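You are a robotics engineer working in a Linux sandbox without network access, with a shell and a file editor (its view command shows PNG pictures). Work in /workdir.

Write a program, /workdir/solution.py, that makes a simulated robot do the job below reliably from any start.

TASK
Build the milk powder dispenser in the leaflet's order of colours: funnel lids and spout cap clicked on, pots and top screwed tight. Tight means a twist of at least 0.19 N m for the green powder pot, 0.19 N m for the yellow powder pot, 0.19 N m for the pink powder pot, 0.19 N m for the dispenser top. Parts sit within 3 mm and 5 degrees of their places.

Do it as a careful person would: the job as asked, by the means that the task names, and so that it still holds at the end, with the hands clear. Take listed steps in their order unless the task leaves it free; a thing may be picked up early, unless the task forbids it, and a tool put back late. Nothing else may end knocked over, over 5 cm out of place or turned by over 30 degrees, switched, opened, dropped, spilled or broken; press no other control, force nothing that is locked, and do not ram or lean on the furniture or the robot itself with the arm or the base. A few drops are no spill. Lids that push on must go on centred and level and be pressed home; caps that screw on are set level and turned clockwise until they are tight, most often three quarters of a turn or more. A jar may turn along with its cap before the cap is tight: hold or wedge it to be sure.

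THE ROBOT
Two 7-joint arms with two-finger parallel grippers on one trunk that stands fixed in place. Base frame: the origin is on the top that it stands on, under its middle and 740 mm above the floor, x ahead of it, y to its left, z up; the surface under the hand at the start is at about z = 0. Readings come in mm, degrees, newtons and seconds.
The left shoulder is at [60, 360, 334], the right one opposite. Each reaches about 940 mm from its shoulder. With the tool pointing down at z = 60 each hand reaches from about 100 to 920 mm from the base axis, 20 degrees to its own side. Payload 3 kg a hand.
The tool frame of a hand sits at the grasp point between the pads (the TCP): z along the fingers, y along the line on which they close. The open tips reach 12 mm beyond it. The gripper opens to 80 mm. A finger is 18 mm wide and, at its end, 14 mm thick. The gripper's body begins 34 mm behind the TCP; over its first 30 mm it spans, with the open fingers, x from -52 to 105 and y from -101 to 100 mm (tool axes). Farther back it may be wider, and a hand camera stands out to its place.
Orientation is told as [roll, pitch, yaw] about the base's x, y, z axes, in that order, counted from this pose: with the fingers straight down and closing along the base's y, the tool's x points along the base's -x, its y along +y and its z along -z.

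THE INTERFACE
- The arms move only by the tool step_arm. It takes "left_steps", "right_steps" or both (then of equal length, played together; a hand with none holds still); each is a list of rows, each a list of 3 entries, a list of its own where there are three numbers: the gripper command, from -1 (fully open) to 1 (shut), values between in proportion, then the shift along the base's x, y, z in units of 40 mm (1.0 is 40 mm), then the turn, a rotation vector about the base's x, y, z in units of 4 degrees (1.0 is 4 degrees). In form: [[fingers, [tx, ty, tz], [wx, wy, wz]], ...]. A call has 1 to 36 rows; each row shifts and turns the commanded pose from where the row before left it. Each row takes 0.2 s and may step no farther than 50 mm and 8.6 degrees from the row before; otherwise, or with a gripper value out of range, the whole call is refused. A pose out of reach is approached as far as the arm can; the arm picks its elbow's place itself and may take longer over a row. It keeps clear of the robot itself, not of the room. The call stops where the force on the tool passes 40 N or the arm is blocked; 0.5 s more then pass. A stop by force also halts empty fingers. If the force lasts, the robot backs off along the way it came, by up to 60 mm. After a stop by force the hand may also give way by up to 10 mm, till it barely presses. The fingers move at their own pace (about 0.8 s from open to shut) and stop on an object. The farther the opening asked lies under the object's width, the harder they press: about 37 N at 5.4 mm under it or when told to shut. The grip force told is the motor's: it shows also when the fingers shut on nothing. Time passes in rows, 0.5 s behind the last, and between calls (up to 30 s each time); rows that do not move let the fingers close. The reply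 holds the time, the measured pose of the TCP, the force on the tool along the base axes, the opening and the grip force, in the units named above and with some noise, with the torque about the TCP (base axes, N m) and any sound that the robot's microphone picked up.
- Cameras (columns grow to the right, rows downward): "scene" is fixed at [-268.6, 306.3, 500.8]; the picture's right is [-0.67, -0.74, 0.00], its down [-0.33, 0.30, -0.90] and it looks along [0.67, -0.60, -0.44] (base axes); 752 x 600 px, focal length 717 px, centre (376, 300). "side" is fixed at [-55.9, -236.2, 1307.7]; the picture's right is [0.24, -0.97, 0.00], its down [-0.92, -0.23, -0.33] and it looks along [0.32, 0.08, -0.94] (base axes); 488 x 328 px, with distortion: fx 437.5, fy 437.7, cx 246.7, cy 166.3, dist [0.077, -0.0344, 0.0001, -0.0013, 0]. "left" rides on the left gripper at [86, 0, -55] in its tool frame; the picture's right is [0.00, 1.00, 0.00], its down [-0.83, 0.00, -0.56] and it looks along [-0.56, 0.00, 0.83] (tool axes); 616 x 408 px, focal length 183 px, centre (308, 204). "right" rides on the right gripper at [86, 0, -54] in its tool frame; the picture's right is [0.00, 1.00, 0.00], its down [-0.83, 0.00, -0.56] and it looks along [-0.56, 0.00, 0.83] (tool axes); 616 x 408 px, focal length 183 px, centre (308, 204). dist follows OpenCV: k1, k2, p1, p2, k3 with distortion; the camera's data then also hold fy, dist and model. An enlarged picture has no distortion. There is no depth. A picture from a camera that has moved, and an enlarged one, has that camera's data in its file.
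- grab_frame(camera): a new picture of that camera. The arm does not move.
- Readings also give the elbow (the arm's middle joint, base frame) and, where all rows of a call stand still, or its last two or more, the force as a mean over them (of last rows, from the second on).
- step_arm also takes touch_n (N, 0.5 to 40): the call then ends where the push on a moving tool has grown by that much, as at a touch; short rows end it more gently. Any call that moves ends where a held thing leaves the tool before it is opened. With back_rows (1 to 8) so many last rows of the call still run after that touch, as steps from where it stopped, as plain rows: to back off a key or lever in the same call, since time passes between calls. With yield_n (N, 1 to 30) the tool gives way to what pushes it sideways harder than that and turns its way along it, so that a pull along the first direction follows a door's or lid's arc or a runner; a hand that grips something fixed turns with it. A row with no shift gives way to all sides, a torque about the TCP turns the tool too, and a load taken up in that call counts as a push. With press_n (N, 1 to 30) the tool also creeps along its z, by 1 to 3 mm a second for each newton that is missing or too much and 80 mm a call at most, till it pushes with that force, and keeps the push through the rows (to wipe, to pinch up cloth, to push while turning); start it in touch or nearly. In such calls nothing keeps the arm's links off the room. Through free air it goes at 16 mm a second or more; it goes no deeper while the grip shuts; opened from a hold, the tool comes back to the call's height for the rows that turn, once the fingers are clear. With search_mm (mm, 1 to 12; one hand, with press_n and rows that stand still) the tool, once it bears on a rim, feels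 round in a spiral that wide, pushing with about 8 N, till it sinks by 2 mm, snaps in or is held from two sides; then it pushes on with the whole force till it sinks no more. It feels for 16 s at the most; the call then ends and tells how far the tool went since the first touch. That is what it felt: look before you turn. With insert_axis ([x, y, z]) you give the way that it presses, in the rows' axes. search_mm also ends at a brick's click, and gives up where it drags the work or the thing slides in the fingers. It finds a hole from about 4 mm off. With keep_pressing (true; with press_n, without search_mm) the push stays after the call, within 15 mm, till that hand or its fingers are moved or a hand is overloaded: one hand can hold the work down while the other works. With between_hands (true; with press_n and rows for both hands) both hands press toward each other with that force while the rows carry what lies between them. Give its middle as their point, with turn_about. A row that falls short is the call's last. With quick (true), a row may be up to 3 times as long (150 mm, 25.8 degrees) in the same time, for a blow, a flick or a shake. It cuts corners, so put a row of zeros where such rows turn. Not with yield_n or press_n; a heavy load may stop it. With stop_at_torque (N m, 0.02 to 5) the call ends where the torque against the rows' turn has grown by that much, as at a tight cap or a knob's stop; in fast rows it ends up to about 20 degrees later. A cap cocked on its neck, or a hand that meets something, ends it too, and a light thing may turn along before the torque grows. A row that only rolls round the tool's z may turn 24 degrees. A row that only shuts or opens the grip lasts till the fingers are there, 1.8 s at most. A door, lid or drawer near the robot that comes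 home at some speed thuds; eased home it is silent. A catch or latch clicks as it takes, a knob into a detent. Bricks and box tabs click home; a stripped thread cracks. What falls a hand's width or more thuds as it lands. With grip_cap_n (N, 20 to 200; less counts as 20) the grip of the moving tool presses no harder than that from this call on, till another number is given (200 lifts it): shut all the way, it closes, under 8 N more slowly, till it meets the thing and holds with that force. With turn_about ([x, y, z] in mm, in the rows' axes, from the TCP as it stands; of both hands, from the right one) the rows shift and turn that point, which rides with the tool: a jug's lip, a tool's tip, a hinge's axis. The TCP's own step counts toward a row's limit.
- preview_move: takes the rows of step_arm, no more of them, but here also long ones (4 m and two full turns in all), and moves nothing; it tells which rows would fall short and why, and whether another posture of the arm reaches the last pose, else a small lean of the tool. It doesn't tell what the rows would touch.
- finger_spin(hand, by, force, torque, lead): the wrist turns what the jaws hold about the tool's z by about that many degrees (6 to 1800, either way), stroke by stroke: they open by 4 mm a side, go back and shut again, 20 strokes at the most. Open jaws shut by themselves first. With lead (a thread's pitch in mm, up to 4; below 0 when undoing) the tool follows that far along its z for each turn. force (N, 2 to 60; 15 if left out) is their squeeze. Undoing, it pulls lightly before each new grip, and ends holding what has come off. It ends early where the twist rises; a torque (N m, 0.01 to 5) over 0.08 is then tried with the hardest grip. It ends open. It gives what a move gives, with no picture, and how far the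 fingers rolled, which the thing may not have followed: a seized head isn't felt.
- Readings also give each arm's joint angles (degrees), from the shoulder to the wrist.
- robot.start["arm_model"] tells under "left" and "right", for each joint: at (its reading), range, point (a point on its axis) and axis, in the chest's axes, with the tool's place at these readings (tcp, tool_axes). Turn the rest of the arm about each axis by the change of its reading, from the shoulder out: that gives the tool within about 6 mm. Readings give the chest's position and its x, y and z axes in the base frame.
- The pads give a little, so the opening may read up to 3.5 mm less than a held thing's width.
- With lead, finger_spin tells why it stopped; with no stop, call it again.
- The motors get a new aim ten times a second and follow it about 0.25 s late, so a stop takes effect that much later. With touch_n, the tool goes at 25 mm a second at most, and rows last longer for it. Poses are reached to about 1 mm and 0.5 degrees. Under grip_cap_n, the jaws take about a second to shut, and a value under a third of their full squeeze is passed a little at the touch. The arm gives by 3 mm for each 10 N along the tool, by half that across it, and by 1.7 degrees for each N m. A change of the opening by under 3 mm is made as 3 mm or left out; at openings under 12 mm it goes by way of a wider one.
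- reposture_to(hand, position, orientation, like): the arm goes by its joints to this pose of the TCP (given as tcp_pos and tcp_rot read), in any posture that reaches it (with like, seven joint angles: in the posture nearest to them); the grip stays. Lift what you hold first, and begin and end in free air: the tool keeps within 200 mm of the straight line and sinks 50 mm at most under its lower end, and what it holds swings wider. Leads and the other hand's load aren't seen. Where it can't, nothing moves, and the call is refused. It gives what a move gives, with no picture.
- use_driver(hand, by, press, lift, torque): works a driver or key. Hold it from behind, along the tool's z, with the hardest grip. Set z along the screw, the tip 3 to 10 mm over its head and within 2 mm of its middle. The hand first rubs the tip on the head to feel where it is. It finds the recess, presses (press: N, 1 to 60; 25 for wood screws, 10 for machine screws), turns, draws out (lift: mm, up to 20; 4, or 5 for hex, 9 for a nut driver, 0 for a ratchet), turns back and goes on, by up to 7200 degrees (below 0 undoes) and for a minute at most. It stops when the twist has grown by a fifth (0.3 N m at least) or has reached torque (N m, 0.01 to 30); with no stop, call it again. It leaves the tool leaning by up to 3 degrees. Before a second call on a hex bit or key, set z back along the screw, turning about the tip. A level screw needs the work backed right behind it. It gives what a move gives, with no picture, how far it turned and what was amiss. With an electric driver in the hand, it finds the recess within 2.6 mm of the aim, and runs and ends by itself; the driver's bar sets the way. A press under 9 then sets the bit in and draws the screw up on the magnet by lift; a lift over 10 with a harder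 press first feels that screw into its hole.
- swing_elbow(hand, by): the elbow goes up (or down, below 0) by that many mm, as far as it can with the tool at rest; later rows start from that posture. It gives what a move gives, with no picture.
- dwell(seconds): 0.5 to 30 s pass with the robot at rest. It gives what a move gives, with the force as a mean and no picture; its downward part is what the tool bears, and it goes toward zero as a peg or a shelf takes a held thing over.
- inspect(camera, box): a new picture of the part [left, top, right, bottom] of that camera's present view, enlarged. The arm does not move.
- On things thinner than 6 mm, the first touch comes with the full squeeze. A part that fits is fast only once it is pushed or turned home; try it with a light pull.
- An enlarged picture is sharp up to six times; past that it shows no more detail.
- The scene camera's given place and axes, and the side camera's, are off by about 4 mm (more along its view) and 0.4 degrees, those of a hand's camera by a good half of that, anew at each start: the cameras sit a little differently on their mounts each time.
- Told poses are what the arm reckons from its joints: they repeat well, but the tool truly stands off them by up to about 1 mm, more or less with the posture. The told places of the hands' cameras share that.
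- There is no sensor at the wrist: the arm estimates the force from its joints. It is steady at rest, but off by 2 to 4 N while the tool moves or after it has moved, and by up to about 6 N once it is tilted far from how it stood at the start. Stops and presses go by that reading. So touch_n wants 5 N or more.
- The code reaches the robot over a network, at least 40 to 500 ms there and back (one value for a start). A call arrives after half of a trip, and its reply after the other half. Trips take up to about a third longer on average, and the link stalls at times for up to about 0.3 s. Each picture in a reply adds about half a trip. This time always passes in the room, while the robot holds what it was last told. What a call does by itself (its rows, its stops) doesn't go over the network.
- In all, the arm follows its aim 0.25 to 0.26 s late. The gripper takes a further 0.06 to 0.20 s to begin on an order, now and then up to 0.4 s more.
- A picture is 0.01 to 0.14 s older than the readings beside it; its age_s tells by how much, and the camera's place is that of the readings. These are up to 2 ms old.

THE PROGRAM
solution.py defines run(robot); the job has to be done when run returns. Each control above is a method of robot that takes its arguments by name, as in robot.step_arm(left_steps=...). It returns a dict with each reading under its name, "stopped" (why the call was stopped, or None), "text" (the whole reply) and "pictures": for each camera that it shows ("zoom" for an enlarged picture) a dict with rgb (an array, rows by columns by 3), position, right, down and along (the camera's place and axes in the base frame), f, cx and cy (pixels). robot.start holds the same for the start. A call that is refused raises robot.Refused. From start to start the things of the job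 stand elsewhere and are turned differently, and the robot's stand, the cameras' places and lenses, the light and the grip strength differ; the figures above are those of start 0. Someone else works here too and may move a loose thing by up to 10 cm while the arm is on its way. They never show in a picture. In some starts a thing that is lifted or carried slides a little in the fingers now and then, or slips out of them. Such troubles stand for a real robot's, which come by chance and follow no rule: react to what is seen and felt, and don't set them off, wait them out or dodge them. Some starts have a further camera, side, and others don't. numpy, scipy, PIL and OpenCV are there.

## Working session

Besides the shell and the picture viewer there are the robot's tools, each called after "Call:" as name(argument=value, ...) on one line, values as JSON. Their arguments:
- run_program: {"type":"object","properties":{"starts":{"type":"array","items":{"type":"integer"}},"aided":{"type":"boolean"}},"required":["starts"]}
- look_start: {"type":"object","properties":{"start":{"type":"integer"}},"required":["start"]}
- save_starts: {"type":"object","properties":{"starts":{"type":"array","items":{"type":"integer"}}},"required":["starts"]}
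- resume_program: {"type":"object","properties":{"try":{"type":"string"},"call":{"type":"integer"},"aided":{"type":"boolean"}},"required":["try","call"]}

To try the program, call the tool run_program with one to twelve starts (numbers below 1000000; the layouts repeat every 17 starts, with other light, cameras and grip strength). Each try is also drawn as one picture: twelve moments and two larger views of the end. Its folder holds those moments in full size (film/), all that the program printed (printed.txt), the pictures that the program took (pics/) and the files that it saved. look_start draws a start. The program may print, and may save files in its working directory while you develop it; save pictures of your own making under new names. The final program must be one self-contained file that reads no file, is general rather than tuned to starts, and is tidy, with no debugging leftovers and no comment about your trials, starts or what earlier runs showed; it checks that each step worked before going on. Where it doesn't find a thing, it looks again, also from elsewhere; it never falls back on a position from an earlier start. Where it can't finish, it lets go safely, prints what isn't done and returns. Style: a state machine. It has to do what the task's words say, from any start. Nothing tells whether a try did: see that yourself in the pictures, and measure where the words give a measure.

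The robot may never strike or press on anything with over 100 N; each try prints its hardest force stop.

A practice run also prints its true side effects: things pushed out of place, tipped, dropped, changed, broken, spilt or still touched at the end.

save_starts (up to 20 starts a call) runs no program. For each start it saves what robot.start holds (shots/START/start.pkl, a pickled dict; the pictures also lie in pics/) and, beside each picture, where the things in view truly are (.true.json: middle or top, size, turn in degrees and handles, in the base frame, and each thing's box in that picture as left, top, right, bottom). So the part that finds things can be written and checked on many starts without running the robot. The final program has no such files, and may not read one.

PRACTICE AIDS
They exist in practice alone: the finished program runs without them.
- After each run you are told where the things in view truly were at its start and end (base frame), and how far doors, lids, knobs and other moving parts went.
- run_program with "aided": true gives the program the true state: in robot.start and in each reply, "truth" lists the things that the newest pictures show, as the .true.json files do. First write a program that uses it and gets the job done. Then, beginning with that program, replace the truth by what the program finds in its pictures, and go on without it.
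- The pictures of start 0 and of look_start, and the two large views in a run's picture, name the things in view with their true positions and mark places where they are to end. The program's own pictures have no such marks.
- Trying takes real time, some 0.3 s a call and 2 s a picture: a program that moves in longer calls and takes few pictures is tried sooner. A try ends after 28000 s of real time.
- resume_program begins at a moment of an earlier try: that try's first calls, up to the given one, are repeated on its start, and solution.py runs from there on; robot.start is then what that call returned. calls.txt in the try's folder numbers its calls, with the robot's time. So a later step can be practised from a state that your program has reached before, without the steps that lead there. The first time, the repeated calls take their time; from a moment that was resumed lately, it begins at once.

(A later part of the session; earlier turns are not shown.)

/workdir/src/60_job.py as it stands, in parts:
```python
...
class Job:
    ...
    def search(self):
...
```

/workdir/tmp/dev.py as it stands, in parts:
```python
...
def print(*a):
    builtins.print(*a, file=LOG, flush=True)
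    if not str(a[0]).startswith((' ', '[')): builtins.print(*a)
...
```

```bash
cd /workdir && cat > tmp/stats.py <<'E'
import re,glob,sys,numpy as np
np.set_printoptions(precision=2,suppress=True,linewidth=200)
num=lambda s:[float(x) for x in re.findall(r'-?\d+\.?\d*',s)]
M={};H={};L={};S={};P={};TW=[];C=[]
for f in sorted(sum((glob.glob(f'/workdir/runs/{r}_*/log.txt') for r in sys.argv[1:]),[])):
    cal=0; tw=[]; ns=0
    for l in open(f):
        k=[x for x in('pot','lid','cap','top') if re.search(r'\b'+x+r'\b',l)]; k=k[0] if k else ''
        if l.startswith('  calibrate'): cal+=1
        elif l.startswith('  measure') and cal>=2 and 'no truth' not in l: M.setdefault(k,[]).append(num(l.split('err')[1])[:4])
        elif l.startswith('  in_hand') and 'true None' not in l: H.setdefault(k+('F' if 'fresh' in l else ''),[]).append(num(l[l.index('['):])[:9])
        elif l.startswith('  landed'): L.setdefault(k,[]).append(num(l)[0]); ns=0
        elif l.startswith('  pressed'): P.setdefault(k,[]).append(num(l)[0])
        elif l.startswith('  stroke'): S.setdefault(ns,[]).append(num(l)[0]); ns+=1
        elif l.startswith('      twist'): tw.append(num(l)[0])
        elif l.startswith('  twisted'): TW.append(tw); tw=[]
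pc=lambda r:np.percentile(r,[0,5,50,95,100],axis=0).T
for k,r in M.items(): print('measure',k,len(r),'x y z q',*pc(r))
for k,r in H.items(): print('in_hand',k,len(r),'x z tilt q',*pc(np.array(r)[:,[0,2,3,4]]))
for n,D in(('landed',L),('pressed',P),('stroke',S)):
    for k,r in D.items(): print(n,k,len(r),pc(r))
print('twist final',pc([t[-1] for t in TW if t]),'steps',pc([len(t) for t in TW]))
E
python3 tmp/stats.py 018; grep -h "in_hand" runs/018_*/log.txt | grep -v fresh | python3 -c "
import sys,re
for l in sys.stdin:
    n=[float(x) for x in re.findall(r'-?\d+\.?\d*',l[l.index('['):])]
    if max(abs(n[0]),abs(n[2]))>1 or abs(n[3])>2 or n[4]<.45 or max(map(abs,n[5:8]))>1.8 or n[8]>0: print(l,end='')
"
```

```text
measure lid 126 x y z q [-2.14 -1.15 -0.16  0.81  1.4 ] [-1.62 -1.03 -0.    0.91  1.86] [-1.2 -0.5  0.5  1.6  2.2] [0.56 0.6  0.66 0.72 0.77]
measure pot 123 x y z q [-2.35 -1.02 -0.18  0.82  1.81] [-3.06 -0.69  0.06  0.98  1.67] [-2.3  -1.1  -0.2   0.89  1.2 ] [0.55 0.58 0.63 0.7  0.71]
measure cap 20 x y z q [-0.68 -0.52 -0.08  0.42  0.75] [-1.31 -1.28  0.05  0.98  1.  ] [-0.8  -0.7   0.55  1.91  2.1 ] [0.42 0.56 0.74 0.78 0.79]
measure top 20 x y z q [-22.47  -2.7   -0.34   0.16   0.35] [-1.66 -1.15  0.15  2.84 35.42] [-2.2  -2.01 -1.2  -0.08  2.1 ] [0.02 0.56 0.72 0.79 0.79]
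in_hand lidF 40 x z tilt q [-0.83 -0.62  0.15  1.53  2.62] [-2.37 -1.25  0.08  1.04  1.31] [-1.63 -0.7   0.22  0.64  0.78] [0.41 0.52 0.63 0.68 0.7 ]
in_hand lid 39 x z tilt q [-1.23 -0.28  0.14  0.47  0.52] [-0.63 -0.55 -0.07  0.54  1.14] [-0.62 -0.55 -0.14  0.33  0.72] [0.42 0.55 0.62 0.67 0.68]
in_hand potF 63 x z tilt q [-1.96 -0.99 -0.09  0.83  1.24] [-0.77 -0.55  0.15  0.96  1.96] [-0.41 -0.33  0.31  0.62  0.76] [0.51 0.53 0.6  0.67 0.69]
in_hand pot 58 x z tilt q [-0.58 -0.49  0.12  0.64  1.84] [-1.38 -0.54 -0.06  0.41  0.69] [-0.54 -0.49 -0.03  0.51  2.21] [0.21 0.53 0.57 0.64 0.65]
in_hand capF 11 x z tilt q [-0.92 -0.78 -0.26  0.24  0.59] [-0.18 -0.03  0.54  1.16  1.4 ] [-2.71 -2.46  0.03  0.53  0.72] [0.56 0.57 0.67 0.72 0.74]
in_hand cap 11 x z tilt q [-1.14 -0.88  0.17  0.58  0.81] [-2.31 -1.42 -0.14  0.5   0.9 ] [-0.63 -0.62 -0.03  2.69  3.27] [0.43 0.44 0.54 0.7  0.72]
in_hand topF 10 x z tilt q [-0.34 -0.11  0.54  0.8   0.84] [-1.57 -1.48 -0.93 -0.2  -0.15] [-0.73 -0.69 -0.38  0.15  0.21] [0.6  0.61 0.68 0.73 0.73]
in_hand top 10 x z tilt q [-0.5  -0.42 -0.01  0.45  0.57] [-2.86 -1.9   0.    0.38  0.41] [-0.33 -0.23  0.31  1.64  2.3 ] [0.44 0.46 0.61 0.67 0.67]
landed lid 38 [46.1  46.83 47.45 47.95 48.34]
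landed pot 29 [12.4  12.84 13.4  13.76 13.8 ]
landed cap 9 [18.78 18.91 19.5  20.57 20.82]
landed top 9 [13.2  13.32 13.6  13.9  13.9 ]
pressed lid 38 [44.8  45.1  45.9  46.54 46.7 ]
pressed cap 9 [15.8  15.95 17.42 18.6  18.8 ]
stroke 0 38 [1.8 1.8 2.1 2.4 2.7]
stroke 1 38 [1.7  1.89 2.1  2.41 2.7 ]
stroke 2 38 [0.8  0.98 1.45 3.03 3.9 ]
stroke 3 5 [-0.1  -0.1  -0.1  -0.02  0.  ]
stroke 4 5 [0.2  0.28 0.6  2.22 2.4 ]
stroke 5 3 [-0.1  -0.1  -0.1  -0.01  0.  ]
stroke 6 3 [0.4  0.41 0.5  0.86 0.9 ]
stroke 7 2 [-0.1  -0.09  0.05  0.18  0.2 ]
stroke 8 2 [0.4  0.41 0.5  0.59 0.6 ]
stroke 9 2 [0.   0.01 0.1  0.19 0.2 ]
stroke 10 2 [0.3  0.34 0.7  1.06 1.1 ]
stroke 11 1 [0.2 0.2 0.2 0.2 0.2]
stroke 12 1 [0.2 0.2 0.2 0.2 0.2]
stroke 13 1 [-0.1 -0.1 -0.1 -0.1 -0.1]
stroke 14 1 [0.2 0.2 0.2 0.2 0.2]
stroke 15 1 [-0.1 -0.1 -0.1 -0.1 -0.1]
stroke 16 1 [0.2 0.2 0.2 0.2 0.2]
twist final [0.43 0.43 0.51 0.71 0.81] steps [ 1.   1.   5.   8.4 12. ]
  in_hand #68 yellow powder pot [ 0.13 -0.05 -0.48  0.08] q 0.60  true [ 0.02 -0.19  0.6 ] 1 w 57.6
  in_hand #88 pink funnel lid [-0.23  0.17  0.52 -0.12] q 0.42  true [-1.31 -0.1   0.67] 0 w 17.3
  in_hand #97 spout cap [-0.62  0.11 -2.31  2.1 ] q 0.45  true [-1.08 -0.44 -2.5 ] 0 w 25.4
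  in_hand #103 dispenser top [ 0.57 -0.   -2.86 -0.33] q 0.60  true [ 0.91 -0.34 -2.6 ] 0 w 56.2
  in_hand #91 spout cap [-1.14  0.23  0.9   3.27] q 0.54  true [-0.84 -0.12  0.3 ] 1 w 25.9
  in_hand #50 green powder pot [ 1.84  0.43 -1.38  2.21] q 0.21  true [ -0.02  -0.31 -28.49] 1 w 49.7
  in_hand #100 yellow funnel lid [ 0.02 -0.08 -0.24  0.41] q 0.68  true [ 1.28  0.22 -0.2 ] 1 w 18.4
  in_hand #106 pink powder pot [-0.29 -0.08  0.2  -0.24] q 0.60  true [1.85 0.02 0.5 ] 0 w 57.2
  in_hand #113 pink funnel lid [-0.05  0.1  -0.09  0.09] q 0.62  true [0.95 0.47 0.4 ] 1 w 18.7
  in_hand #62 yellow powder pot [ 0.81  0.36 -0.46 -0.54] q 0.61  true [ 0.52 -0.    0.  ] 1 w 56.9
  in_hand #66 yellow powder pot [-0.51  0.28  0.23 -0.13] q 0.58  true [0.78 2.09 0.39] 0 w 57.3
  in_hand #71 yellow funnel lid [ 0.47  0.01 -0.63 -0.29] q 0.67  true [-0.78 -0.58  0.1 ] 1 w 18.7
  in_hand #33 blue powder pot [ 0.53  0.21 -1.29  0.16] q 0.55  true [-0.57 -0.28 -0.6 ] 1 w 57.4
  in_hand #81 pink funnel lid [ 0.34 -0.11 -0.19 -0.06] q 0.42  true [-0.43  0.38 -0.7 ] 0 w 17.0
  in_hand #91 spout cap [ 0.32 -0.03 -0.28 -0.63] q 0.43  true [-0.45 -0.67 -0.6 ] 0 w 26.0
  in_hand #35 blue funnel lid [-1.23 -0.86  1.14  0.72] q 0.63  true [ 0.78 -0.2  -0.19] 0 w 18.2
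  in_hand #41 green powder pot [-0.08 -0.01 -0.16  0.28] q 0.55  true [-0.28 -0.22 -0.4 ] 1 w 57.4
  in_hand #62 yellow powder pot [ 0.1  -0.09  0.22  0.24] q 0.65  true [-0.49  0.54 -0.  ] 1 w 56.8
  in_hand #94 dispenser top [-0.5   0.14 -0.73  2.3 ] q 0.44  true [ 0.18 -0.48 -0.33] 0 w 56.0
  in_hand #98 dispenser top [-0.03  0.02 -0.03  0.08] q 0.67  true [ 0.72 -0.53  0.09] 1 w 56.6
```

```bash
cd /workdir && for s in 34 37; do echo == $s; grep -v "twist \|cand" runs/018_start$s/log.txt | grep -B4 -A7 "left the tool; the" | grep -v "^   call" | cut -c1-190; done
```

```text
== 34
[87] approach green powder pot right score 23 lean -0 spot None
  scan #44 right grepot [ 1. -0.]
  measure #45 green powder pot right err [ 0.21 -0.57] z 0.3 q 0.62 tilt 0
  in_hand #46 green powder pot [-0.4   0.73  0.23  0.58] q 0.57 fresh true [0.3  0.47 0.  ] 0 w 57.6
grasp: the right hand was stopped: stopped in row 5 (right hand): the held thing left the tool; the commanded pose is now the measured one
[98] search green powder pot right score 20 lean -0 spot None
  scan #47 right grepot [ 1. -1.]
[102] approach green powder pot right score 20 lean -0 spot None
  scan #49 right grepot [ 0. -1.] pinlid [ 0. -1.]
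  measure #51 green powder pot right err [ 0.38 -0.46] z -0.0 q 0.66 tilt 0
  in_hand #52 green powder pot [-0.49 -0.09 -0.06  0.07] q 0.64 fresh true [-0.59  0.06  0.  ] 0 w 56.9
[113] carry green powder pot right score 22 lean -0 spot None
== 37
[92] approach green powder pot right score 19 lean -0 spot None
  scan #41 right grepot [-1.  0.]
  measure #42 green powder pot right err [-0.46 -0.47] z -0.8 q 0.59 tilt 0
  in_hand #43 green powder pot [ 0.63 -0.39 -0.57  0.51] q 0.56 fresh true [-0.12 -0.64  0.  ] 0 w 57.6
grasp: the right hand was stopped: stopped in row 5 (right hand): the held thing left the tool; the commanded pose is now the measured one
[102] search green powder pot right score 20 lean -0 spot None
  scan #44 right grepot [-2.  3.]
[106] approach green powder pot right score 20 lean -0 spot None
  scan #46 right grepot [0. 0.]
  measure #47 green powder pot right err [ 0.25 -0.75] z -0.6 q 0.58 tilt 0
  in_hand #48 green powder pot [-0.08  0.04 -0.18  0.43] q 0.59 fresh true [-0.21  0.66  0.  ] 0 w 57.5
[115] carry green powder pot right score 17 lean -0 spot None
--
[226] approach yellow powder pot right score 8 lean -0 spot None
  scan #64 right yelpot [0. 1.]
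  measure #65 yellow powder pot right err [-0.7  0.3] z -1.0 q 0.70 tilt 0
  in_hand #66 yellow powder pot [ 0.24 -0.2  -0.74  0.5 ] q 0.68 fresh true [0.24 0.76 0.  ] 0 w 56.8
carry: the right arm did not arrive: stopped (right hand): the held thing left the tool; the commanded pose is now the measured one
[240] search yellow powder pot right score 13 lean -0 spot None
  scan #67 right
[242] search yellow powder pot left score 23 lean -0 spot None
  scan #68 left
[244] search yellow powder pot left score 23 lean -0 spot None
  scan #69 left yelpot [1. 0.]
[248] approach yellow powder pot left score 20 lean 30 spot [ 400. -240.]
```

```bash
cd /workdir && grep -v "twist \|cand" runs/018_start38/log.txt | sed -n '/stroke green/,$p' | grep -v "heard: snap" | cut -c1-200 | awk '/left the tool; the|does not show|not where/{for(i=1;i<=3;i++)print b[(NR-4+i)%4]; c=8} c>0{print; c--} {b[NR%4]=$0}' | uniq | head -70; grep -h "TRUTH MOVED" runs/018_*/log.txt | cut -c1-120
```

```text
  hold 90.0 79.0 3.24 [  30.48   31.23  -16.1   124.38   66.69  108.55 -160.55]
  in_hand #49 green powder pot [-1.27 -0.37  0.79 -0.32] q 0.56 fresh true [-0.84  0.21 -0.  ] 0 w 57.6
  in_hand #50 green powder pot [ 1.84  0.43 -1.38  2.21] q 0.21  true [ -0.02  -0.31 -28.49] 1 w 49.7
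tighten: the green powder pot does not show in the fingers
recover: the right hand was stopped: stopped in row 7 (right hand): the force on the tool passed its limit at 40 N (the readings are from after the stop); the commanded pose is now the measured one
[148] regrip green powder pot right score 23 lean -0 spot None
  measure #51 green powder pot right err [0.87 0.16] z -0.5 q 0.67 tilt 0
  stroke green powder pot -0.1 []
  stroke green powder pot 0.6 []
  hold 90.0 79.0 3.46 [  27.71   30.83  -13.92  124.61   65.38  107.84 -160.47]
  in_hand #52 green powder pot [-1.96 -1.57  0.42 -0.33] q 0.53 fresh true [-2.13 -1.29  0.01] 0 w 56.9
  stroke green powder pot 0.6 []
  hold 90.0 79.0 3.46 [  27.71   30.83  -13.92  124.61   65.38  107.84 -160.47]
  in_hand #52 green powder pot [-1.96 -1.57  0.42 -0.33] q 0.53 fresh true [-2.13 -1.29  0.01] 0 w 56.9
   call 166 step_arm ['stopped in row 7 (right hand): the held thing left the tool; the commanded pose is now the measured one']
  hold 90.0 79.0 3.46 [  27.71   30.83  -13.92  124.61   65.38  107.84 -160.47]
  in_hand #52 green powder pot [-1.96 -1.57  0.42 -0.33] q 0.53 fresh true [-2.13 -1.29  0.01] 0 w 56.9
   call 166 step_arm ['stopped in row 7 (right hand): the held thing left the tool; the commanded pose is now the measured one']
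tighten: the right hand was stopped: stopped in row 7 (right hand): the held thing left the tool; the commanded pose is now the measured one
[169] search green powder pot right score 20 lean -0 spot None
  scan #53 right blupot [1. 1.] blulid [1. 1.] grepot [1. 1.] yelpot [0. 1.]
[175] regrip green powder pot right score 19 lean -0 spot None
  measure #56 green powder pot right err [ 0.52 -0.23] z -0.4 q 0.68 tilt 0
  stroke green powder pot 0.0 []
  stroke green powder pot 0.5 []
  hold 90.0 79.0 3.82 [  19.57   28.87   -5.92  127.15   62.5   104.31 -160.19]
  scan #73 right yelpot [1. 0.]
  measure #75 yellow powder pot right err [-0.04 -0.13] z 1.1 q 0.66 tilt 0
  in_hand #76 yellow powder pot [-0.94  0.18  0.71  0.22] q 0.65 fresh true [-0.25  0.94 -0.  ] 0 w 57.2
   call 268 step_arm ['stopped in row 5 (right hand): the held thing left the tool; the commanded pose is now the measured one']
  measure #75 yellow powder pot right err [-0.04 -0.13] z 1.1 q 0.66 tilt 0
  in_hand #76 yellow powder pot [-0.94  0.18  0.71  0.22] q 0.65 fresh true [-0.25  0.94 -0.  ] 0 w 57.2
   call 268 step_arm ['stopped in row 5 (right hand): the held thing left the tool; the commanded pose is now the measured one']
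grasp: the right hand was stopped: stopped in row 5 (right hand): the held thing left the tool; the commanded pose is now the measured one
[273] search yellow powder pot right score 18 lean -0 spot None
  scan #77 right yelpot [ 0. -1.]
[279] approach yellow powder pot right score 18 lean -0 spot None
  scan #79 right yelpot [1. 0.]
  measure #81 yellow powder pot right err [ 0.43 -0.17] z 0.5 q 0.66 tilt 0
  in_hand #82 yellow powder pot [-0.99 -0.35  0.62  0.22] q 0.63 fresh true [-1.02  0.42 -0.  ] 0 w 56.5
[288] carry yellow powder pot right score 21 lean -0 spot None
  scan #88 left yellid [-2. -1.]
  measure #93 yellow funnel lid left err [-2.14 -1.28] z -0.5 q 0.72 tilt 0
  in_hand #94 yellow funnel lid [-0.62 -0.15 -0.53 -0.1 ] q 0.63 fresh true [-2.99 -1.24  0.01] 0 w 18.7
   call 355 reposture_to ['heard: thud', 'stopped (left hand): the held thing left the tool; the commanded pose is now the measured one']
  measure #93 yellow funnel lid left err [-2.14 -1.28] z -0.5 q 0.72 tilt 0
  in_hand #94 yellow funnel lid [-0.62 -0.15 -0.53 -0.1 ] q 0.63 fresh true [-2.99 -1.24  0.01] 0 w 18.7
   call 355 reposture_to ['heard: thud', 'stopped (left hand): the held thing left the tool; the commanded pose is now the measured one']
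carry: the left arm did not arrive: stopped (left hand): the held thing left the tool; the commanded pose is now the measured one
[357] search yellow funnel lid right score 23 lean -0 spot None
  scan #95 right yellid [0. 1.]
[362] approach yellow funnel lid left score 23 lean -0 spot None
  scan #97 left yellid [-2. -0.]
  measure #98 yellow funnel lid left err [-2.11 -0.94] z -0.3 q 0.77 tilt 0
  in_hand #99 yellow funnel lid [ 0.52  0.07 -0.27  0.09] q 0.67 fresh true [-1.79  1.36 -0.01] 0 w 18.4
[371] carry yellow funnel lid left score 20 lean -0 spot None
[505] approach dispenser top right score 23 lean -0 spot None
  scan #124 right
  measure #125 dispenser top right err [-22.47  35.42] z 2.1 q 0.02 tilt 0
grasp: the dispenser top is not where it was
[511] search dispenser top right score 19 lean -0 spot None
  scan #126 right distop [ 1. -0.]
[517] approach dispenser top right score 19 lean -0 spot None
  scan #128 right distop [0. 0.]
  measure #129 dispenser top right err [0.35 0.52] z -1.5 q 0.79 tilt 0
  in_hand #130 dispenser top [ 0.54 -0.29 -0.74 -0.64] q 0.73 fresh true [-0.1   0.07 -0.  ] 0 w 56.9
[530] carry dispenser top right score 21 lean -0 spot None
   TRUTH MOVED yellow powder pot [127.0, -212.0, 26.0] [82.0, -178.0, 26.0] 0
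   TRUTH MOVED yellow powder pot [82.0, -178.0, 26.0] [74.0, -172.0, 26.0] 0
   TRUTH MOVED yellow powder pot [74.0, -172.0, 26.0] [47.0, -152.0, 26.0] 0
   TRUTH MOVED dispenser top [175.0, 49.0, 14.0] [203.0, 19.0, 15.0] 1
   TRUTH MOVED dispenser top [203.0, 19.0, 15.0] [209.0, 12.0, 14.0] 0
   TRUTH MOVED dispenser top [209.0, 12.0, 14.0] [218.0, 2.0, 14.0] 0
   TRUTH MOVED dispenser top [218.0, 2.0, 14.0] [239.0, -21.0, 14.0] 0
   TRUTH MOVED blue funnel lid [167.0, -243.0, 12.0] [135.0, -188.0, 12.0] 0
   TRUTH MOVED blue funnel lid [135.0, -188.0, 12.0] [126.0, -174.0, 12.0] 0
```

```bash
cd /workdir && grep -v "twist \|cand" runs/018_start39/log.txt | grep -B6 -A6 "shut to 0" | cut -c1-190; grep -h "hold \|refused" runs/018_start39/log.txt runs/018_start40/log.txt runs/018_start37/log.txt | cut -c1-150; head -c 600 runs/018_start37/calls.txt; sed -n 232,241p runs/018_start37/calls.txt
```

```text
  in_hand #28 blue powder pot [ 0.56  0.1  -0.03 -0.49] q 0.53  true [-1.43 -1.48 -0.71] 0 w 57.3
[66] approach blue funnel lid left score 15 lean 15 spot [ 440. -160.]
  scan #29 left blulid [-0. -1.]
  measure #30 blue funnel lid left err [-0.58 -0.63] z -0.4 q 0.70 tilt 0
   TRUTH MOVED blue funnel lid [167.0, -243.0, 12.0] [135.0, -188.0, 12.0] 0
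   TRUTH MOVED blue funnel lid [135.0, -188.0, 12.0] [126.0, -174.0, 12.0] 0
grasp: the fingers shut to 0.0 mm on the blue funnel lid
[76] approach blue funnel lid left score 18 lean 15 spot [ 440. -160.]
  scan #31 left blulid [-0. -1.]
[80] approach blue funnel lid left score 22 lean -0 spot None
  scan #33 left blulid [-1. -0.]
  measure #34 blue funnel lid left err [-0.58 -0.38] z 0.3 q 0.68 tilt 0
  in_hand #35 blue funnel lid [ 0.34 -0.32 -0.26  0.08] q 0.66 fresh true [-0.78  0.14  0.  ] 0 w 18.5
tighten: reposture_to was refused: it found no way there; nothing moved
tighten: reposture_to was refused: it found no way there; nothing moved
tighten: reposture_to was refused: it found no way there; nothing moved
tighten: reposture_to was refused: it found no way there; nothing moved
regrip: reposture_to was refused: it found no way there; nothing moved
  hold 180.0 123.0 -3.05 [  44.49   10.72   51.83  170.51 -114.71   96.49 -186.05]
tighten: reposture_to was refused: it found no way there; nothing moved
  hold 180.0 69.0 -4.63 [ 127.8     6.17  -18.13  171.57 -100.14   87.66 -182.19]
  hold 180.0 0.0 -1.2 [  24.87   60.24   30.04   77.     13.01  130.93 -145.22]
  hold 45.0 0.0 3.97 [  32.15   31.46   -2.95  115.17   50.27  114.05 -156.04]
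  hold 180.0 101.0 -3.31 [ 104.77    9.78  -11.99  164.05 -116.74   85.31 -184.78]
tighten: reposture_to was refused: it found no way there; nothing moved
tighten: reposture_to was refused: it found no way there; nothing moved
tighten: reposture_to was refused: it found no way there; nothing moved
tighten: reposture_to was refused: it found no way there; nothing moved
tighten: reposture_to was refused: it found no way there; nothing moved
tighten: reposture_to was refused: it found no way there; nothing moved
tighten: reposture_to was refused: it found no way there; nothing moved
tighten: reposture_to was refused: it found no way there; nothing moved
tighten: reposture_to was refused: it found no way there; nothing moved
  hold 180.0 79.0 -1.52 [  71.76    8.99    1.63  165.01 -151.5    84.84 -183.09]
  hold 180.0 25.0 1.18 [  39.6    25.26  -34.12  141.42   72.14  108.82 -168.43]
  hold 45.0 0.0 5.76 [  78.82    9.22   -5.41  164.58 -151.36   84.1  -182.23]
  hold 180.0 0.0 -1.48 [  45.87    1.08   -1.82  166.02  148.4    78.98 -173.25]
1 1.8 s step_arm
2 3.6 s step_arm
3 5.9 s step_arm
4 7.9 s step_arm
5 8.1 s grab_frame
6 8.3 s grab_frame
7 9.4 s inspect
8 10.4 s reposture_to
9 10.5 s grab_frame
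10 10.8 s inspect
11 11.2 s inspect
12 11.7 s inspect
13 12.1 s inspect
14 12.7 s inspect
15 13.1 s inspect
16 13.5 s inspect
17 14.8 s reposture_to
18 14.9 s grab_frame
19 15.2 s inspect
20 19.9 s reposture_to
21 20.0 s grab_frame
22 20.3 s inspect
23 20.8 s inspect
24 23.4 s reposture_to
25 25.4 s reposture_to
26 25.5 s grab_frame
27 25.8 s inspect
28 26.1 s inspect
29 26.4 s inspect
30 28.8 s step_arm
31 28.9 s inspect
32 31.0 s 232 359.7 s reposture_to
233 361.4 s step_arm
234 362.7 s reposture_to
235 364.2 s reposture_to
236 365.7 s reposture_to
237 368.1 s reposture_to
238 369.6 s reposture_to
239 369.8 s grab_frame
240 371.8 s reposture_to
241 371.9 s grab_frame
```

```bash
cd /workdir && grep -n "refus" runs/018_start40/calls.txt | head -3; grep -B8 -m1 "refused" runs/018_start40/log.txt | cut -c1-160; grep -A3 -m1 "refused" runs/018_start40/log.txt | cut -c1-160; awk '$1>=205 && $1<=245' runs/018_start40/calls.txt | awk '{printf "%s:%s:%s ", $1,$2,substr($4,1,4)}'; grep -B3 -A3 "regrip: repos" runs/018_start39/log.txt | cut -c1-150
```

```text
  in_hand #60 yellow powder pot [-0.18  0.12  0.02 -0.41] q 0.69 fresh true [-0.09  0.3   0.  ] 0 w 57.0
[196] carry yellow powder pot right score 22 lean -0 spot None
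  in_hand #61 yellow powder pot [-0.19  0.04  0.14  0.63] q 0.64  true [ 0.07 -0.32  0.2 ] 0 w 57.0
  measure #62 green funnel lid right err [-0.63 -0.67] z 0.0 q 0.63 tilt 0
  landed yellow powder pot 13.5 True
  stroke yellow powder pot 2.0 []
  stroke yellow powder pot 2.2 []
  stroke yellow powder pot 1.0 []
tighten: reposture_to was refused: it found no way there; nothing moved
tighten: reposture_to was refused: it found no way there; nothing moved
[231] regrip yellow powder pot right score 23 lean -0 spot None
  measure #63 yellow powder pot right err [0.1  0.18] z -0.6 q 0.70 tilt 0
  stroke yellow powder pot -0.1 []
205:327.5:step 206:333.0:step 207:334.8:step 208:336.1:step 209:338.8:step 210:340.7:step 211:346.2:step 212:347.9:step 213:349.5:step 214:353.2:step 215:364.2:repo 216:365.9:repo 217:367.6:repo 218:369.4:repo 219:370.8:repo 220:372.2:repo 221:377.0:repo 222:378.6:repo 223:380.7:repo 224:382.5:repo 225:384.4:repo 226:386.2:repo 227:387.5:repo 228:387.7:insp 229:389.4:step 230:391.7:step 231:392.6:step 232:393.6:step 233:394.5:step 234:396.3:step 235:401.9:step 236:403.6:step 237:404.9:step 238:407.6:step 239:409.3:step 240:414.8:step 241:416.5:step 242:417.7:step 243:421.2:step 244:436.3:repo 245:437.9:repo   stroke green powder pot 0.2 []
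  stroke green powder pot 0.4 []
tighten: reposture_to was refused: it found no way there; nothing moved
regrip: reposture_to was refused: it found no way there; nothing moved
[213] regrip green powder pot right score 23 lean -0 spot None
  measure #47 green powder pot right err [ 0.07 -0.14] z -0.8 q 0.63 tilt 0
  stroke green powder pot 0.2 []
```

```bash
cd /workdir && ls && wc -l src/*.py tmp/dev.py && cat tmp/build.sh && cat src/00_head.py src/10_arm.py src/15_parts.py
```

```text
pics
runs
shots
solution.py
src
start0
tmp
   95 src/00_head.py
  143 src/10_arm.py
  131 src/15_parts.py
  160 src/20_room.py
   90 src/30_rig.py
  219 src/40_plan.py
  149 src/45_view.py
  238 src/50_eyes.py
  435 src/60_job.py
   61 tmp/dev.py
 1721 total
cd /workdir; cat src/*.py > tmp/core.py; cat tmp/core.py $@ > solution.py
"""Builds the milk powder dispenser with two arms. Units: mm, degrees, N, N m."""
from collections import Counter
from dataclasses import dataclass
from itertools import islice

import cv2
import numpy as np
from scipy.optimize import minimize
from scipy.spatial.transform import Rotation

UP = np.array([0.0, 0.0, 1.0])


class Trouble(Exception):
    """A step did not work; the job looks at the table again and retries."""


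# ------------------------------------------------------------------ geometry

def _turn(angle, i, j):
    a = np.radians(np.asarray(angle, float))
    m = np.zeros(a.shape + (3, 3))
    m[..., 3 - i - j, 3 - i - j] = 1
    m[..., i, i] = m[..., j, j] = np.cos(a)
    m[..., j, i] = np.sin(a)
    m[..., i, j] = -np.sin(a)
    return m


def rot_x(angle):
    return _turn(angle, 1, 2)


def rot_y(angle):
    return _turn(angle, 2, 0)


def rot_z(angle):
    return _turn(angle, 0, 1)


def rot_vec(vector):
    return Rotation.from_rotvec(np.array(vector, float), degrees=True).as_matrix()


def vec_of(matrix):
    return Rotation.from_matrix(np.array(matrix)).as_rotvec(degrees=True)


def angles_of(matrix):
    """Roll, pitch and yaw."""
    yaw = np.degrees(np.arctan2(matrix[1, 0], matrix[0, 0]))
    rest = rot_z(-yaw) @ matrix
    return np.r_[np.degrees(np.arctan2([-rest[1, 2], -rest[2, 0]], [rest[1, 1], rest[0, 0]])), yaw]


def wrap(angle):
    return (np.asarray(angle) + 180.0) % 360.0 - 180.0


def norm(vector):
    return np.linalg.norm(vector, axis=-1)


def unit(vector):
    return vector / np.maximum(norm(vector), 1e-9)[..., None]


def at(xy, z):
    return np.array([xy[0], xy[1], z], float)


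TOOL_DOWN = np.diag([-1.0, 1.0, -1.0])


def tool_axes(yaw, lean=0.0):
    """Fingers down; a positive lean lowers the camera's side, 90 is level with the camera below."""
    return rot_z(yaw) @ TOOL_DOWN @ rot_y(-np.asarray(lean, float))


def balls(*capsules):
    """Rows of x, y, z, radius that fill capsules given as (end, end, radius)."""
    rows = []
    for a, b, radius in capsules:
        count = int(np.ceil(norm(np.subtract(b, a)) / (0.9 * radius))) + 1
        rows += [[*point, radius] for point in np.linspace(a, b, count)]
    return np.array(rows, float).reshape(-1, 4)


def gap_between(a, b):
    """Least gap between each set of balls in a and the balls in b."""
    ca, cb = a[..., :3], b[..., :3]
    square = (ca * ca).sum(-1)[..., :, None] + (cb * cb).sum(-1)[..., None, :] - 2 * ca @ np.swapaxes(cb, -1, -2)
    return (np.sqrt(np.maximum(square, 0)) - a[..., :, None, 3] - b[..., None, :, 3]).min((-1, -2))


# ---------------------------------------------------------------------- arms

LINK_TABLE = ((0, 0, 0), (0, 0, -90), (0, 316, 90), (82.5, 0, 90), (-82.5, 384, -90), (0, 0, 90), (88, 0, 90))
TOOL_LENGTH = 207.0
JOINT_SIGN = np.array([1, 1, 1, -1, 1, -1, 1])
JOINT_ZERO = np.array([0, 0, 0, 0, 0, 180.0, 180.0])
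JOINT_LEVER = np.radians([600, 700, 450, 550, 280, 260, 115])

FOOT = ((0, balls(((0, 0, -310), (0, 0, -230), 76), ((0, 0, -200), (0, 0, -100), 61),
                  ((-95, 35, -300), (-95, -35, -300), 62), ((-60, 0, -270), (-60, 0, -270), 72),
                  ((0, 78, -324), (-90, 78, -324), 26), ((0, -78, -324), (-90, -78, -324), 26))),
        (1, balls(((0, -70, 0), (0, 0, 0), 60), ((0, -50, -40), (0, 0, -120), 58))))
UPPER_ARM = ((2, balls(((0, 0, 70), (0, 0, 70), 60), ((0, -50, 45), (0, -120, 0), 58), ((0, -160, 0), (0, -200, 0), 58))),
             (3, balls(((0, 0, -75), (82, 55, 0), 57), ((82, 0, 0), (82, 0, 0), 57))))
FOREARM = ((4, balls(((0, 0, 55), (-82, 75, 0), 57))),
           (5, balls(((0, 0, -260), (0, 0, -215), 56), ((0, 35, -185), (0, 72, -135), 42), ((0, 82, -105), (0, 88, -45), 38))))
WRIST = ((5, balls(((0, 45, 0), (0, 85, 0), 50))),
         (6, balls(((0, 0, -3), (44, 0, 0), 50), ((88, 40, 0), (88, -80, 0), 46))))
PALM = balls(((13, -91, -44), (13, 91, -44), 10), ((-13, -91, -44), (-13, 91, -44), 10),
             ((0, -74, -72), (0, 74, -72), 31),
             ((14, 87, -62), (16, 85, -92), 16), ((-14, 87, -62), (-16, 85, -92), 16),
             ((14, -87, -62), (16, -85, -92), 16), ((-14, -87, -62), (-16, -85, -92), 16),
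             ((-40, 7, -53), (-40, 7, -72), 14), ((-40, -7, -53), (-40, -7, -72), 14),
             ((92, 0, -62), (92, 0, -62), 21), ((40, 0, -92), (70, 0, -77), 12),
             ((18, -65, -126), (-18, -65, -126), 25), ((0, 60, -112), (0, 88, -108), 19))
FINGER = np.array([[0, 7, 4, 9.5], [0, 9, -8, 10.5], [0, 16, -24, 13]], float)
MAST = balls(((0, 0, 0), (0, 0, 30), 57), ((-10, 0, 110), (-175, 0, 880), 26), ((-190, 0, 930), (-170, 0, 1000), 110),
             ((-100, 0, 102), (-20, 0, 102), 36), ((0, 14, 100), (62, 14, 100), 17), ((0, -14, 100), (62, -14, 100), 17))
STAND_RADIUS, STAND_HEIGHT = 102.0, 150.0
NO_LOAD = np.zeros((0, 4))


def placed(local, pos, axes):
    """Balls given in a frame, in the base frame."""
    centres = pos[..., None, :] + local[:, :3] @ np.swapaxes(axes, -1, -2)
    return np.concatenate([centres, np.broadcast_to(local[:, 3:], centres.shape[:-1] + (1,))], -1)


class Arm:
    """Kinematics, shape and last readings of one arm. The left one mirrors the right one."""

    def __init__(self, name, start):
        model = start["arm_model"][name]
        self.name = name
        self.mirror = np.array([1.0, -1.0 if name == "left" else 1.0, 1.0])
        self.shoulder = np.array(model["point"][0]) + np.array(start["chest position"])
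        self.low, self.high = np.array(model["range"]).T
        self.opening = 80.0
        self.load = NO_LOAD
        self.read(start)

    def read(self, reply):
        get = lambda key: np.array(reply[f"{self.name}_{key}"], float)
        self.pos, self.joints = get("tcp_pos"), get("joint angles")
        self.axes = Rotation.from_euler("xyz", get("tcp_rot"), degrees=True).as_matrix() @ TOOL_DOWN
        self.force, self.moment, self.width = get("wrist_force"), get("moment"), float(get("grip_width"))

    def frames(self, joints):
        q = np.asarray(joints, float) * JOINT_SIGN + JOINT_ZERO
        axes = np.broadcast_to(np.diag(self.mirror), q.shape[:-1] + (3, 3))
        pos = np.broadcast_to(self.shoulder, q.shape[:-1] + (3,))
        chain = [(pos, axes)]
        for i, (a, d, twist) in enumerate(LINK_TABLE):
            pos = pos + a * axes[..., 0]
            axes = axes @ rot_x(twist) @ rot_z(q[..., i])
            pos = pos + d * axes[..., 2]
            chain.append((pos, axes))
        return chain + [(pos + TOOL_LENGTH * axes[..., 2], axes * self.mirror)]

    def tool(self, joints):
        return self.frames(joints)[-1]

    def slack(self, joints):
        """Degrees left to the nearest joint end."""
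        return np.minimum(joints - self.low, self.high - joints).min(-1)

    def postures(self, pos, axes, step=6.0, slack=3.0):
        """Joint angles that reach one tool pose, sampled along the last joint."""
        last = np.arange(self.low[6] + slack + 1, self.high[6] - slack, step)
        axes = self.mirror[:, None] * axes * self.mirror
        wrist_axes = axes @ rot_z(-last - 180) @ rot_x(-90)
        back = TOOL_LENGTH * axes[:, 2] + 88 * wrist_axes[..., 0] - (pos - self.shoulder) * self.mirror
        upper, fore = complex(-82.5, -316), complex(-82.5, 384)
        found = []
        with np.errstate(invalid="ignore"):
            bend = np.arccos((abs(upper) ** 2 + abs(fore) ** 2 - (back * back).sum(-1)) / (2 * abs(upper) * abs(fore)))
            heading = np.angle(fore) - bend
            reach = abs(upper) * np.exp(1j * heading) - fore
            q4 = wrap(np.degrees(np.angle(upper) - heading))
            local = np.einsum("nji,nj->ni", wrist_axes, back)
            roll = np.degrees(np.arcsin(local[:, 2] / reach.real))
            for q5 in (roll, wrap(180 - roll)):
                q6 = np.degrees(np.arctan2(reach.imag, reach.real * np.cos(np.radians(q5)))
                                - np.arctan2(local[:, 1], local[:, 0]))
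                lower = rot_x(90) @ rot_z(q4) @ rot_x(-90) @ rot_z(q5) @ rot_x(90) @ rot_z(q6)
                m = wrist_axes @ np.swapaxes(lower, -1, -2)
                q1 = np.degrees(np.arctan2(m[:, 1, 2], m[:, 0, 2]))
                q2 = np.degrees(np.arccos(np.clip(m[:, 2, 2], -1, 1)))
                q3 = np.degrees(np.arctan2(m[:, 2, 1], -m[:, 2, 0]))
                j6 = wrap(107 - q6) + 73
                found.append(np.stack([q1, q2, q3, -q4, q5, j6, last], -1))
                found.append(np.stack([wrap(q1 + 180), -q2, wrap(q3 + 180), -q4, q5, j6, last], -1))
            found = np.concatenate(found)
            return found[self.slack(found) >= slack]

    def follow(self, joints, shift=(0, 0, 0), turn=(0, 0, 0)):
        """Postures along a straight move, with the least joint motion as the robot picks them."""
        joints = np.array(joints, float)
        pos0, axes0 = self.tool(joints)
        count = int(np.ceil(max(np.max(norm(shift)) / 12, norm(turn) / 8, 1)))
        path = [joints]
        for part in np.arange(1, count + 1) / count:
            for _ in range(2):
                chain = self.frames(joints)
                pos, axes = chain[-1]
                spin = np.stack([a[..., 2] for _, a in chain[1:8]], -2) * JOINT_SIGN[:, None] * self.mirror[1]
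                lever = pos[..., None, :] - np.stack([p for p, _ in chain[1:8]], -2)
                jacobian = np.concatenate([np.cross(spin, lever), 200 * spin], -1)
                twist = np.radians(vec_of(rot_vec(part * np.array(turn)) @ axes0 @ np.swapaxes(axes, -1, -2)))
                error = np.concatenate([pos0 + part * np.array(shift) - pos, 200 * twist], -1)
                square = np.swapaxes(jacobian, -1, -2) @ jacobian + 4 * np.eye(6)
                joints = joints + np.degrees(jacobian @ np.linalg.solve(square, error[..., None]))[..., 0]
            path.append(joints)
        return np.stack(path, -2)

    def hand_balls(self, pos, axes, opening=None, load=None):
        """Palm first, then the fingers, then what they hold."""
        finger = FINGER + [0, (self.width if opening is None else opening) / 2, 0, 0]
        local = [PALM * [*self.mirror, 1], finger, finger * [1, -1, 1, 1], self.load if load is None else load]
        return placed(np.vstack(local), pos, axes)

    def link_balls(self, joints):
        """Balls of the foot, the upper arm, the forearm and the wrist, and the tool's pose."""
        chain = self.frames(joints)
        groups = [np.concatenate([placed(local, *chain[i]) for i, local in group], -2)
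                  for group in (FOOT, UPPER_ARM, FOREARM, WRIST)]
        return groups, chain[-1]

    def all_balls(self, joints=None, opening=None):
        groups, tool = self.link_balls(self.joints if joints is None else joints)
        return np.concatenate(groups + [self.hand_balls(*tool, opening)], -2)


# --------------------------------------------------------------------- parts

@dataclass(frozen=True)
class Kind:
    """A round part. Heights count from its foot; lands and seats from the foot of the part it goes on.

    The profile lists radius, height and whether that corner shows as a line."""
    name: str
    radius: float
    height: float
    grip_height: float
    grip_width: float
    opening: float
    lands: float
    seats: float
    screws: bool
    profile: tuple

    def grip_level(self, lean):
        """A leaning hand grips higher, as the corners of its pads hang lower."""
        return self.grip_height + (10 if self.screws or self is CAP else 4) * abs(np.sin(np.radians(lean)))


POT = Kind("powder pot", 29.0, 52.0, 36.0, 57.0, 80.0, 13.4, 8.0, True,
           ((0, 0, 0), (29, 0, 1), (29.1, 16.4, 1), (28.7, 46.3, 1), (25.6, 46.3, 1), (24.7, 52, 1), (0, 52, 0)))
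LID = Kind("funnel lid", 29.0, 24.0, 30.5, 18.5, 44.0, 47.0, 46.0, False,
           ((0, 0, 0), (29, 0, 1), (29, 7, 1), (25.7, 8.5, 0), (25.5, 13.5, 0), (24.2, 15.1, 1), (9.8, 17.2, 1),
            (9.8, 23, 0), (7.9, 24, 1), (0, 24, 0)))
CAP = Kind("spout cap", 13.5, 12.0, 14.5, 26.0, 50.0, 20.0, 17.5, False,
           ((0, 0, 0), (13.85, 0, 1), (13.55, 10.8, 0), (12.5, 12, 1), (0, 12, 0)))
TOP = Kind("dispenser top", 29.0, 28.0, 24.0, 57.0, 80.0, 13.4, 8.0, True,
           ((0, 0, 0), (29, 0, 1), (29.1, 20, 1), (27.7, 23, 0), (25, 26.6, 0), (21.8, 27.6, 0), (15, 28, 0), (0, 28, 0)))
HUES = {"blue": -119.0, "green": 135.0, "yellow": 80.0, "pink": 15.0}


@dataclass(eq=False)
class Part:
    kind: Kind
    colour: str
    xy: np.ndarray = None
    foot: float = 0.0

    @property
    def name(self):
        return self.kind.name if self.colour == "white" else f"{self.colour} {self.kind.name}"

    @property
    def top(self):
        return self.foot + self.kind.height

    @property
    def middle(self):
        return at(self.xy, self.foot + self.kind.height / 2)

    def posts(self):
        """Upright cylinders that enclose the part: x, y, radius, top."""
        if self.kind is LID:
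            return [[*self.xy, 29.0, self.foot + 9], [*self.xy, 25.0, self.foot + 16], [*self.xy, 11.0, self.top]]
        return [[*self.xy, self.kind.radius, self.top]]


@dataclass
class Grip:
    """How a part sits in the hand: its foot and its upward axis in the tool frame."""
    part: Part
    foot: np.ndarray
    up: np.ndarray

    @property
    def lean(self):
        """The lean of the hand at which the part is upright."""
        return np.degrees(np.arcsin(-self.up[0]))

    def balls(self):
        kind = self.part.kind
        size = min(12.0, kind.height / 2 + 1)
        across = np.array([np.cross([0, 1, 0], self.up), [0, 1, 0]])
        ring = rot_z(np.arange(0, 360, 45))[:, :2, 0] @ across * (kind.radius - size + 1)
        levels = np.linspace(size - 1, kind.height - size + 1, int(kind.height / 30) + 1)
        return np.array([[*(self.foot + level * self.up + point), size] for level in levels for point in ring])

    def tool_pose(self, foot, axes):
        """The pose nearest to the given axes that sets the part upright with its foot there."""
        up = axes @ self.up
        swing = np.cross(up, UP)
        axes = rot_vec(unit(swing) * np.degrees(np.arctan2(norm(swing), up @ UP))) @ axes
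        return foot - axes @ self.foot, axes


class Table:
    """What is known of the things on the table."""

    def __init__(self):
        self.parts = [Part(kind, colour) for colour in HUES for kind in (POT, LID)]
        self.parts += [Part(CAP, "white"), Part(TOP, "white")]
        self.stack = []
        self.vacated = []
        self.grip = None
        self.leaflet = None

    @property
    def held(self):
        return self.grip and self.grip.part

    def part(self, kind, colour):
        return next(p for p in self.parts if p.kind is kind and p.colour == colour)

    def loose(self):
        return [p for p in self.parts if p not in self.stack and p is not self.held]

    def lost(self):
        return [p for p in self.parts if p.xy is None and p is not self.held]

    def pile(self, part):
        """What stands on one axis with this part."""
        return self.stack if part in self.stack else [part]

    def place(self, part, point):
        """Notes where a part stands, and with it all of its pile; None if that is not known."""
        for member in self.pile(part):
            member.xy = None if point is None else np.array(point[:2], float)

    def seat_of(self, part):
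        """The part of the stack that this one goes on."""
        return next(p for p in reversed(self.stack) if p.kind is (POT if part.kind is LID else LID) and p is not part)

    def posts(self, without=()):
        shown = [p for p in self.parts if p.xy is not None and p is not self.held and p not in without]
        return np.array([post for p in shown for post in p.posts()], float).reshape(-1, 4)
```

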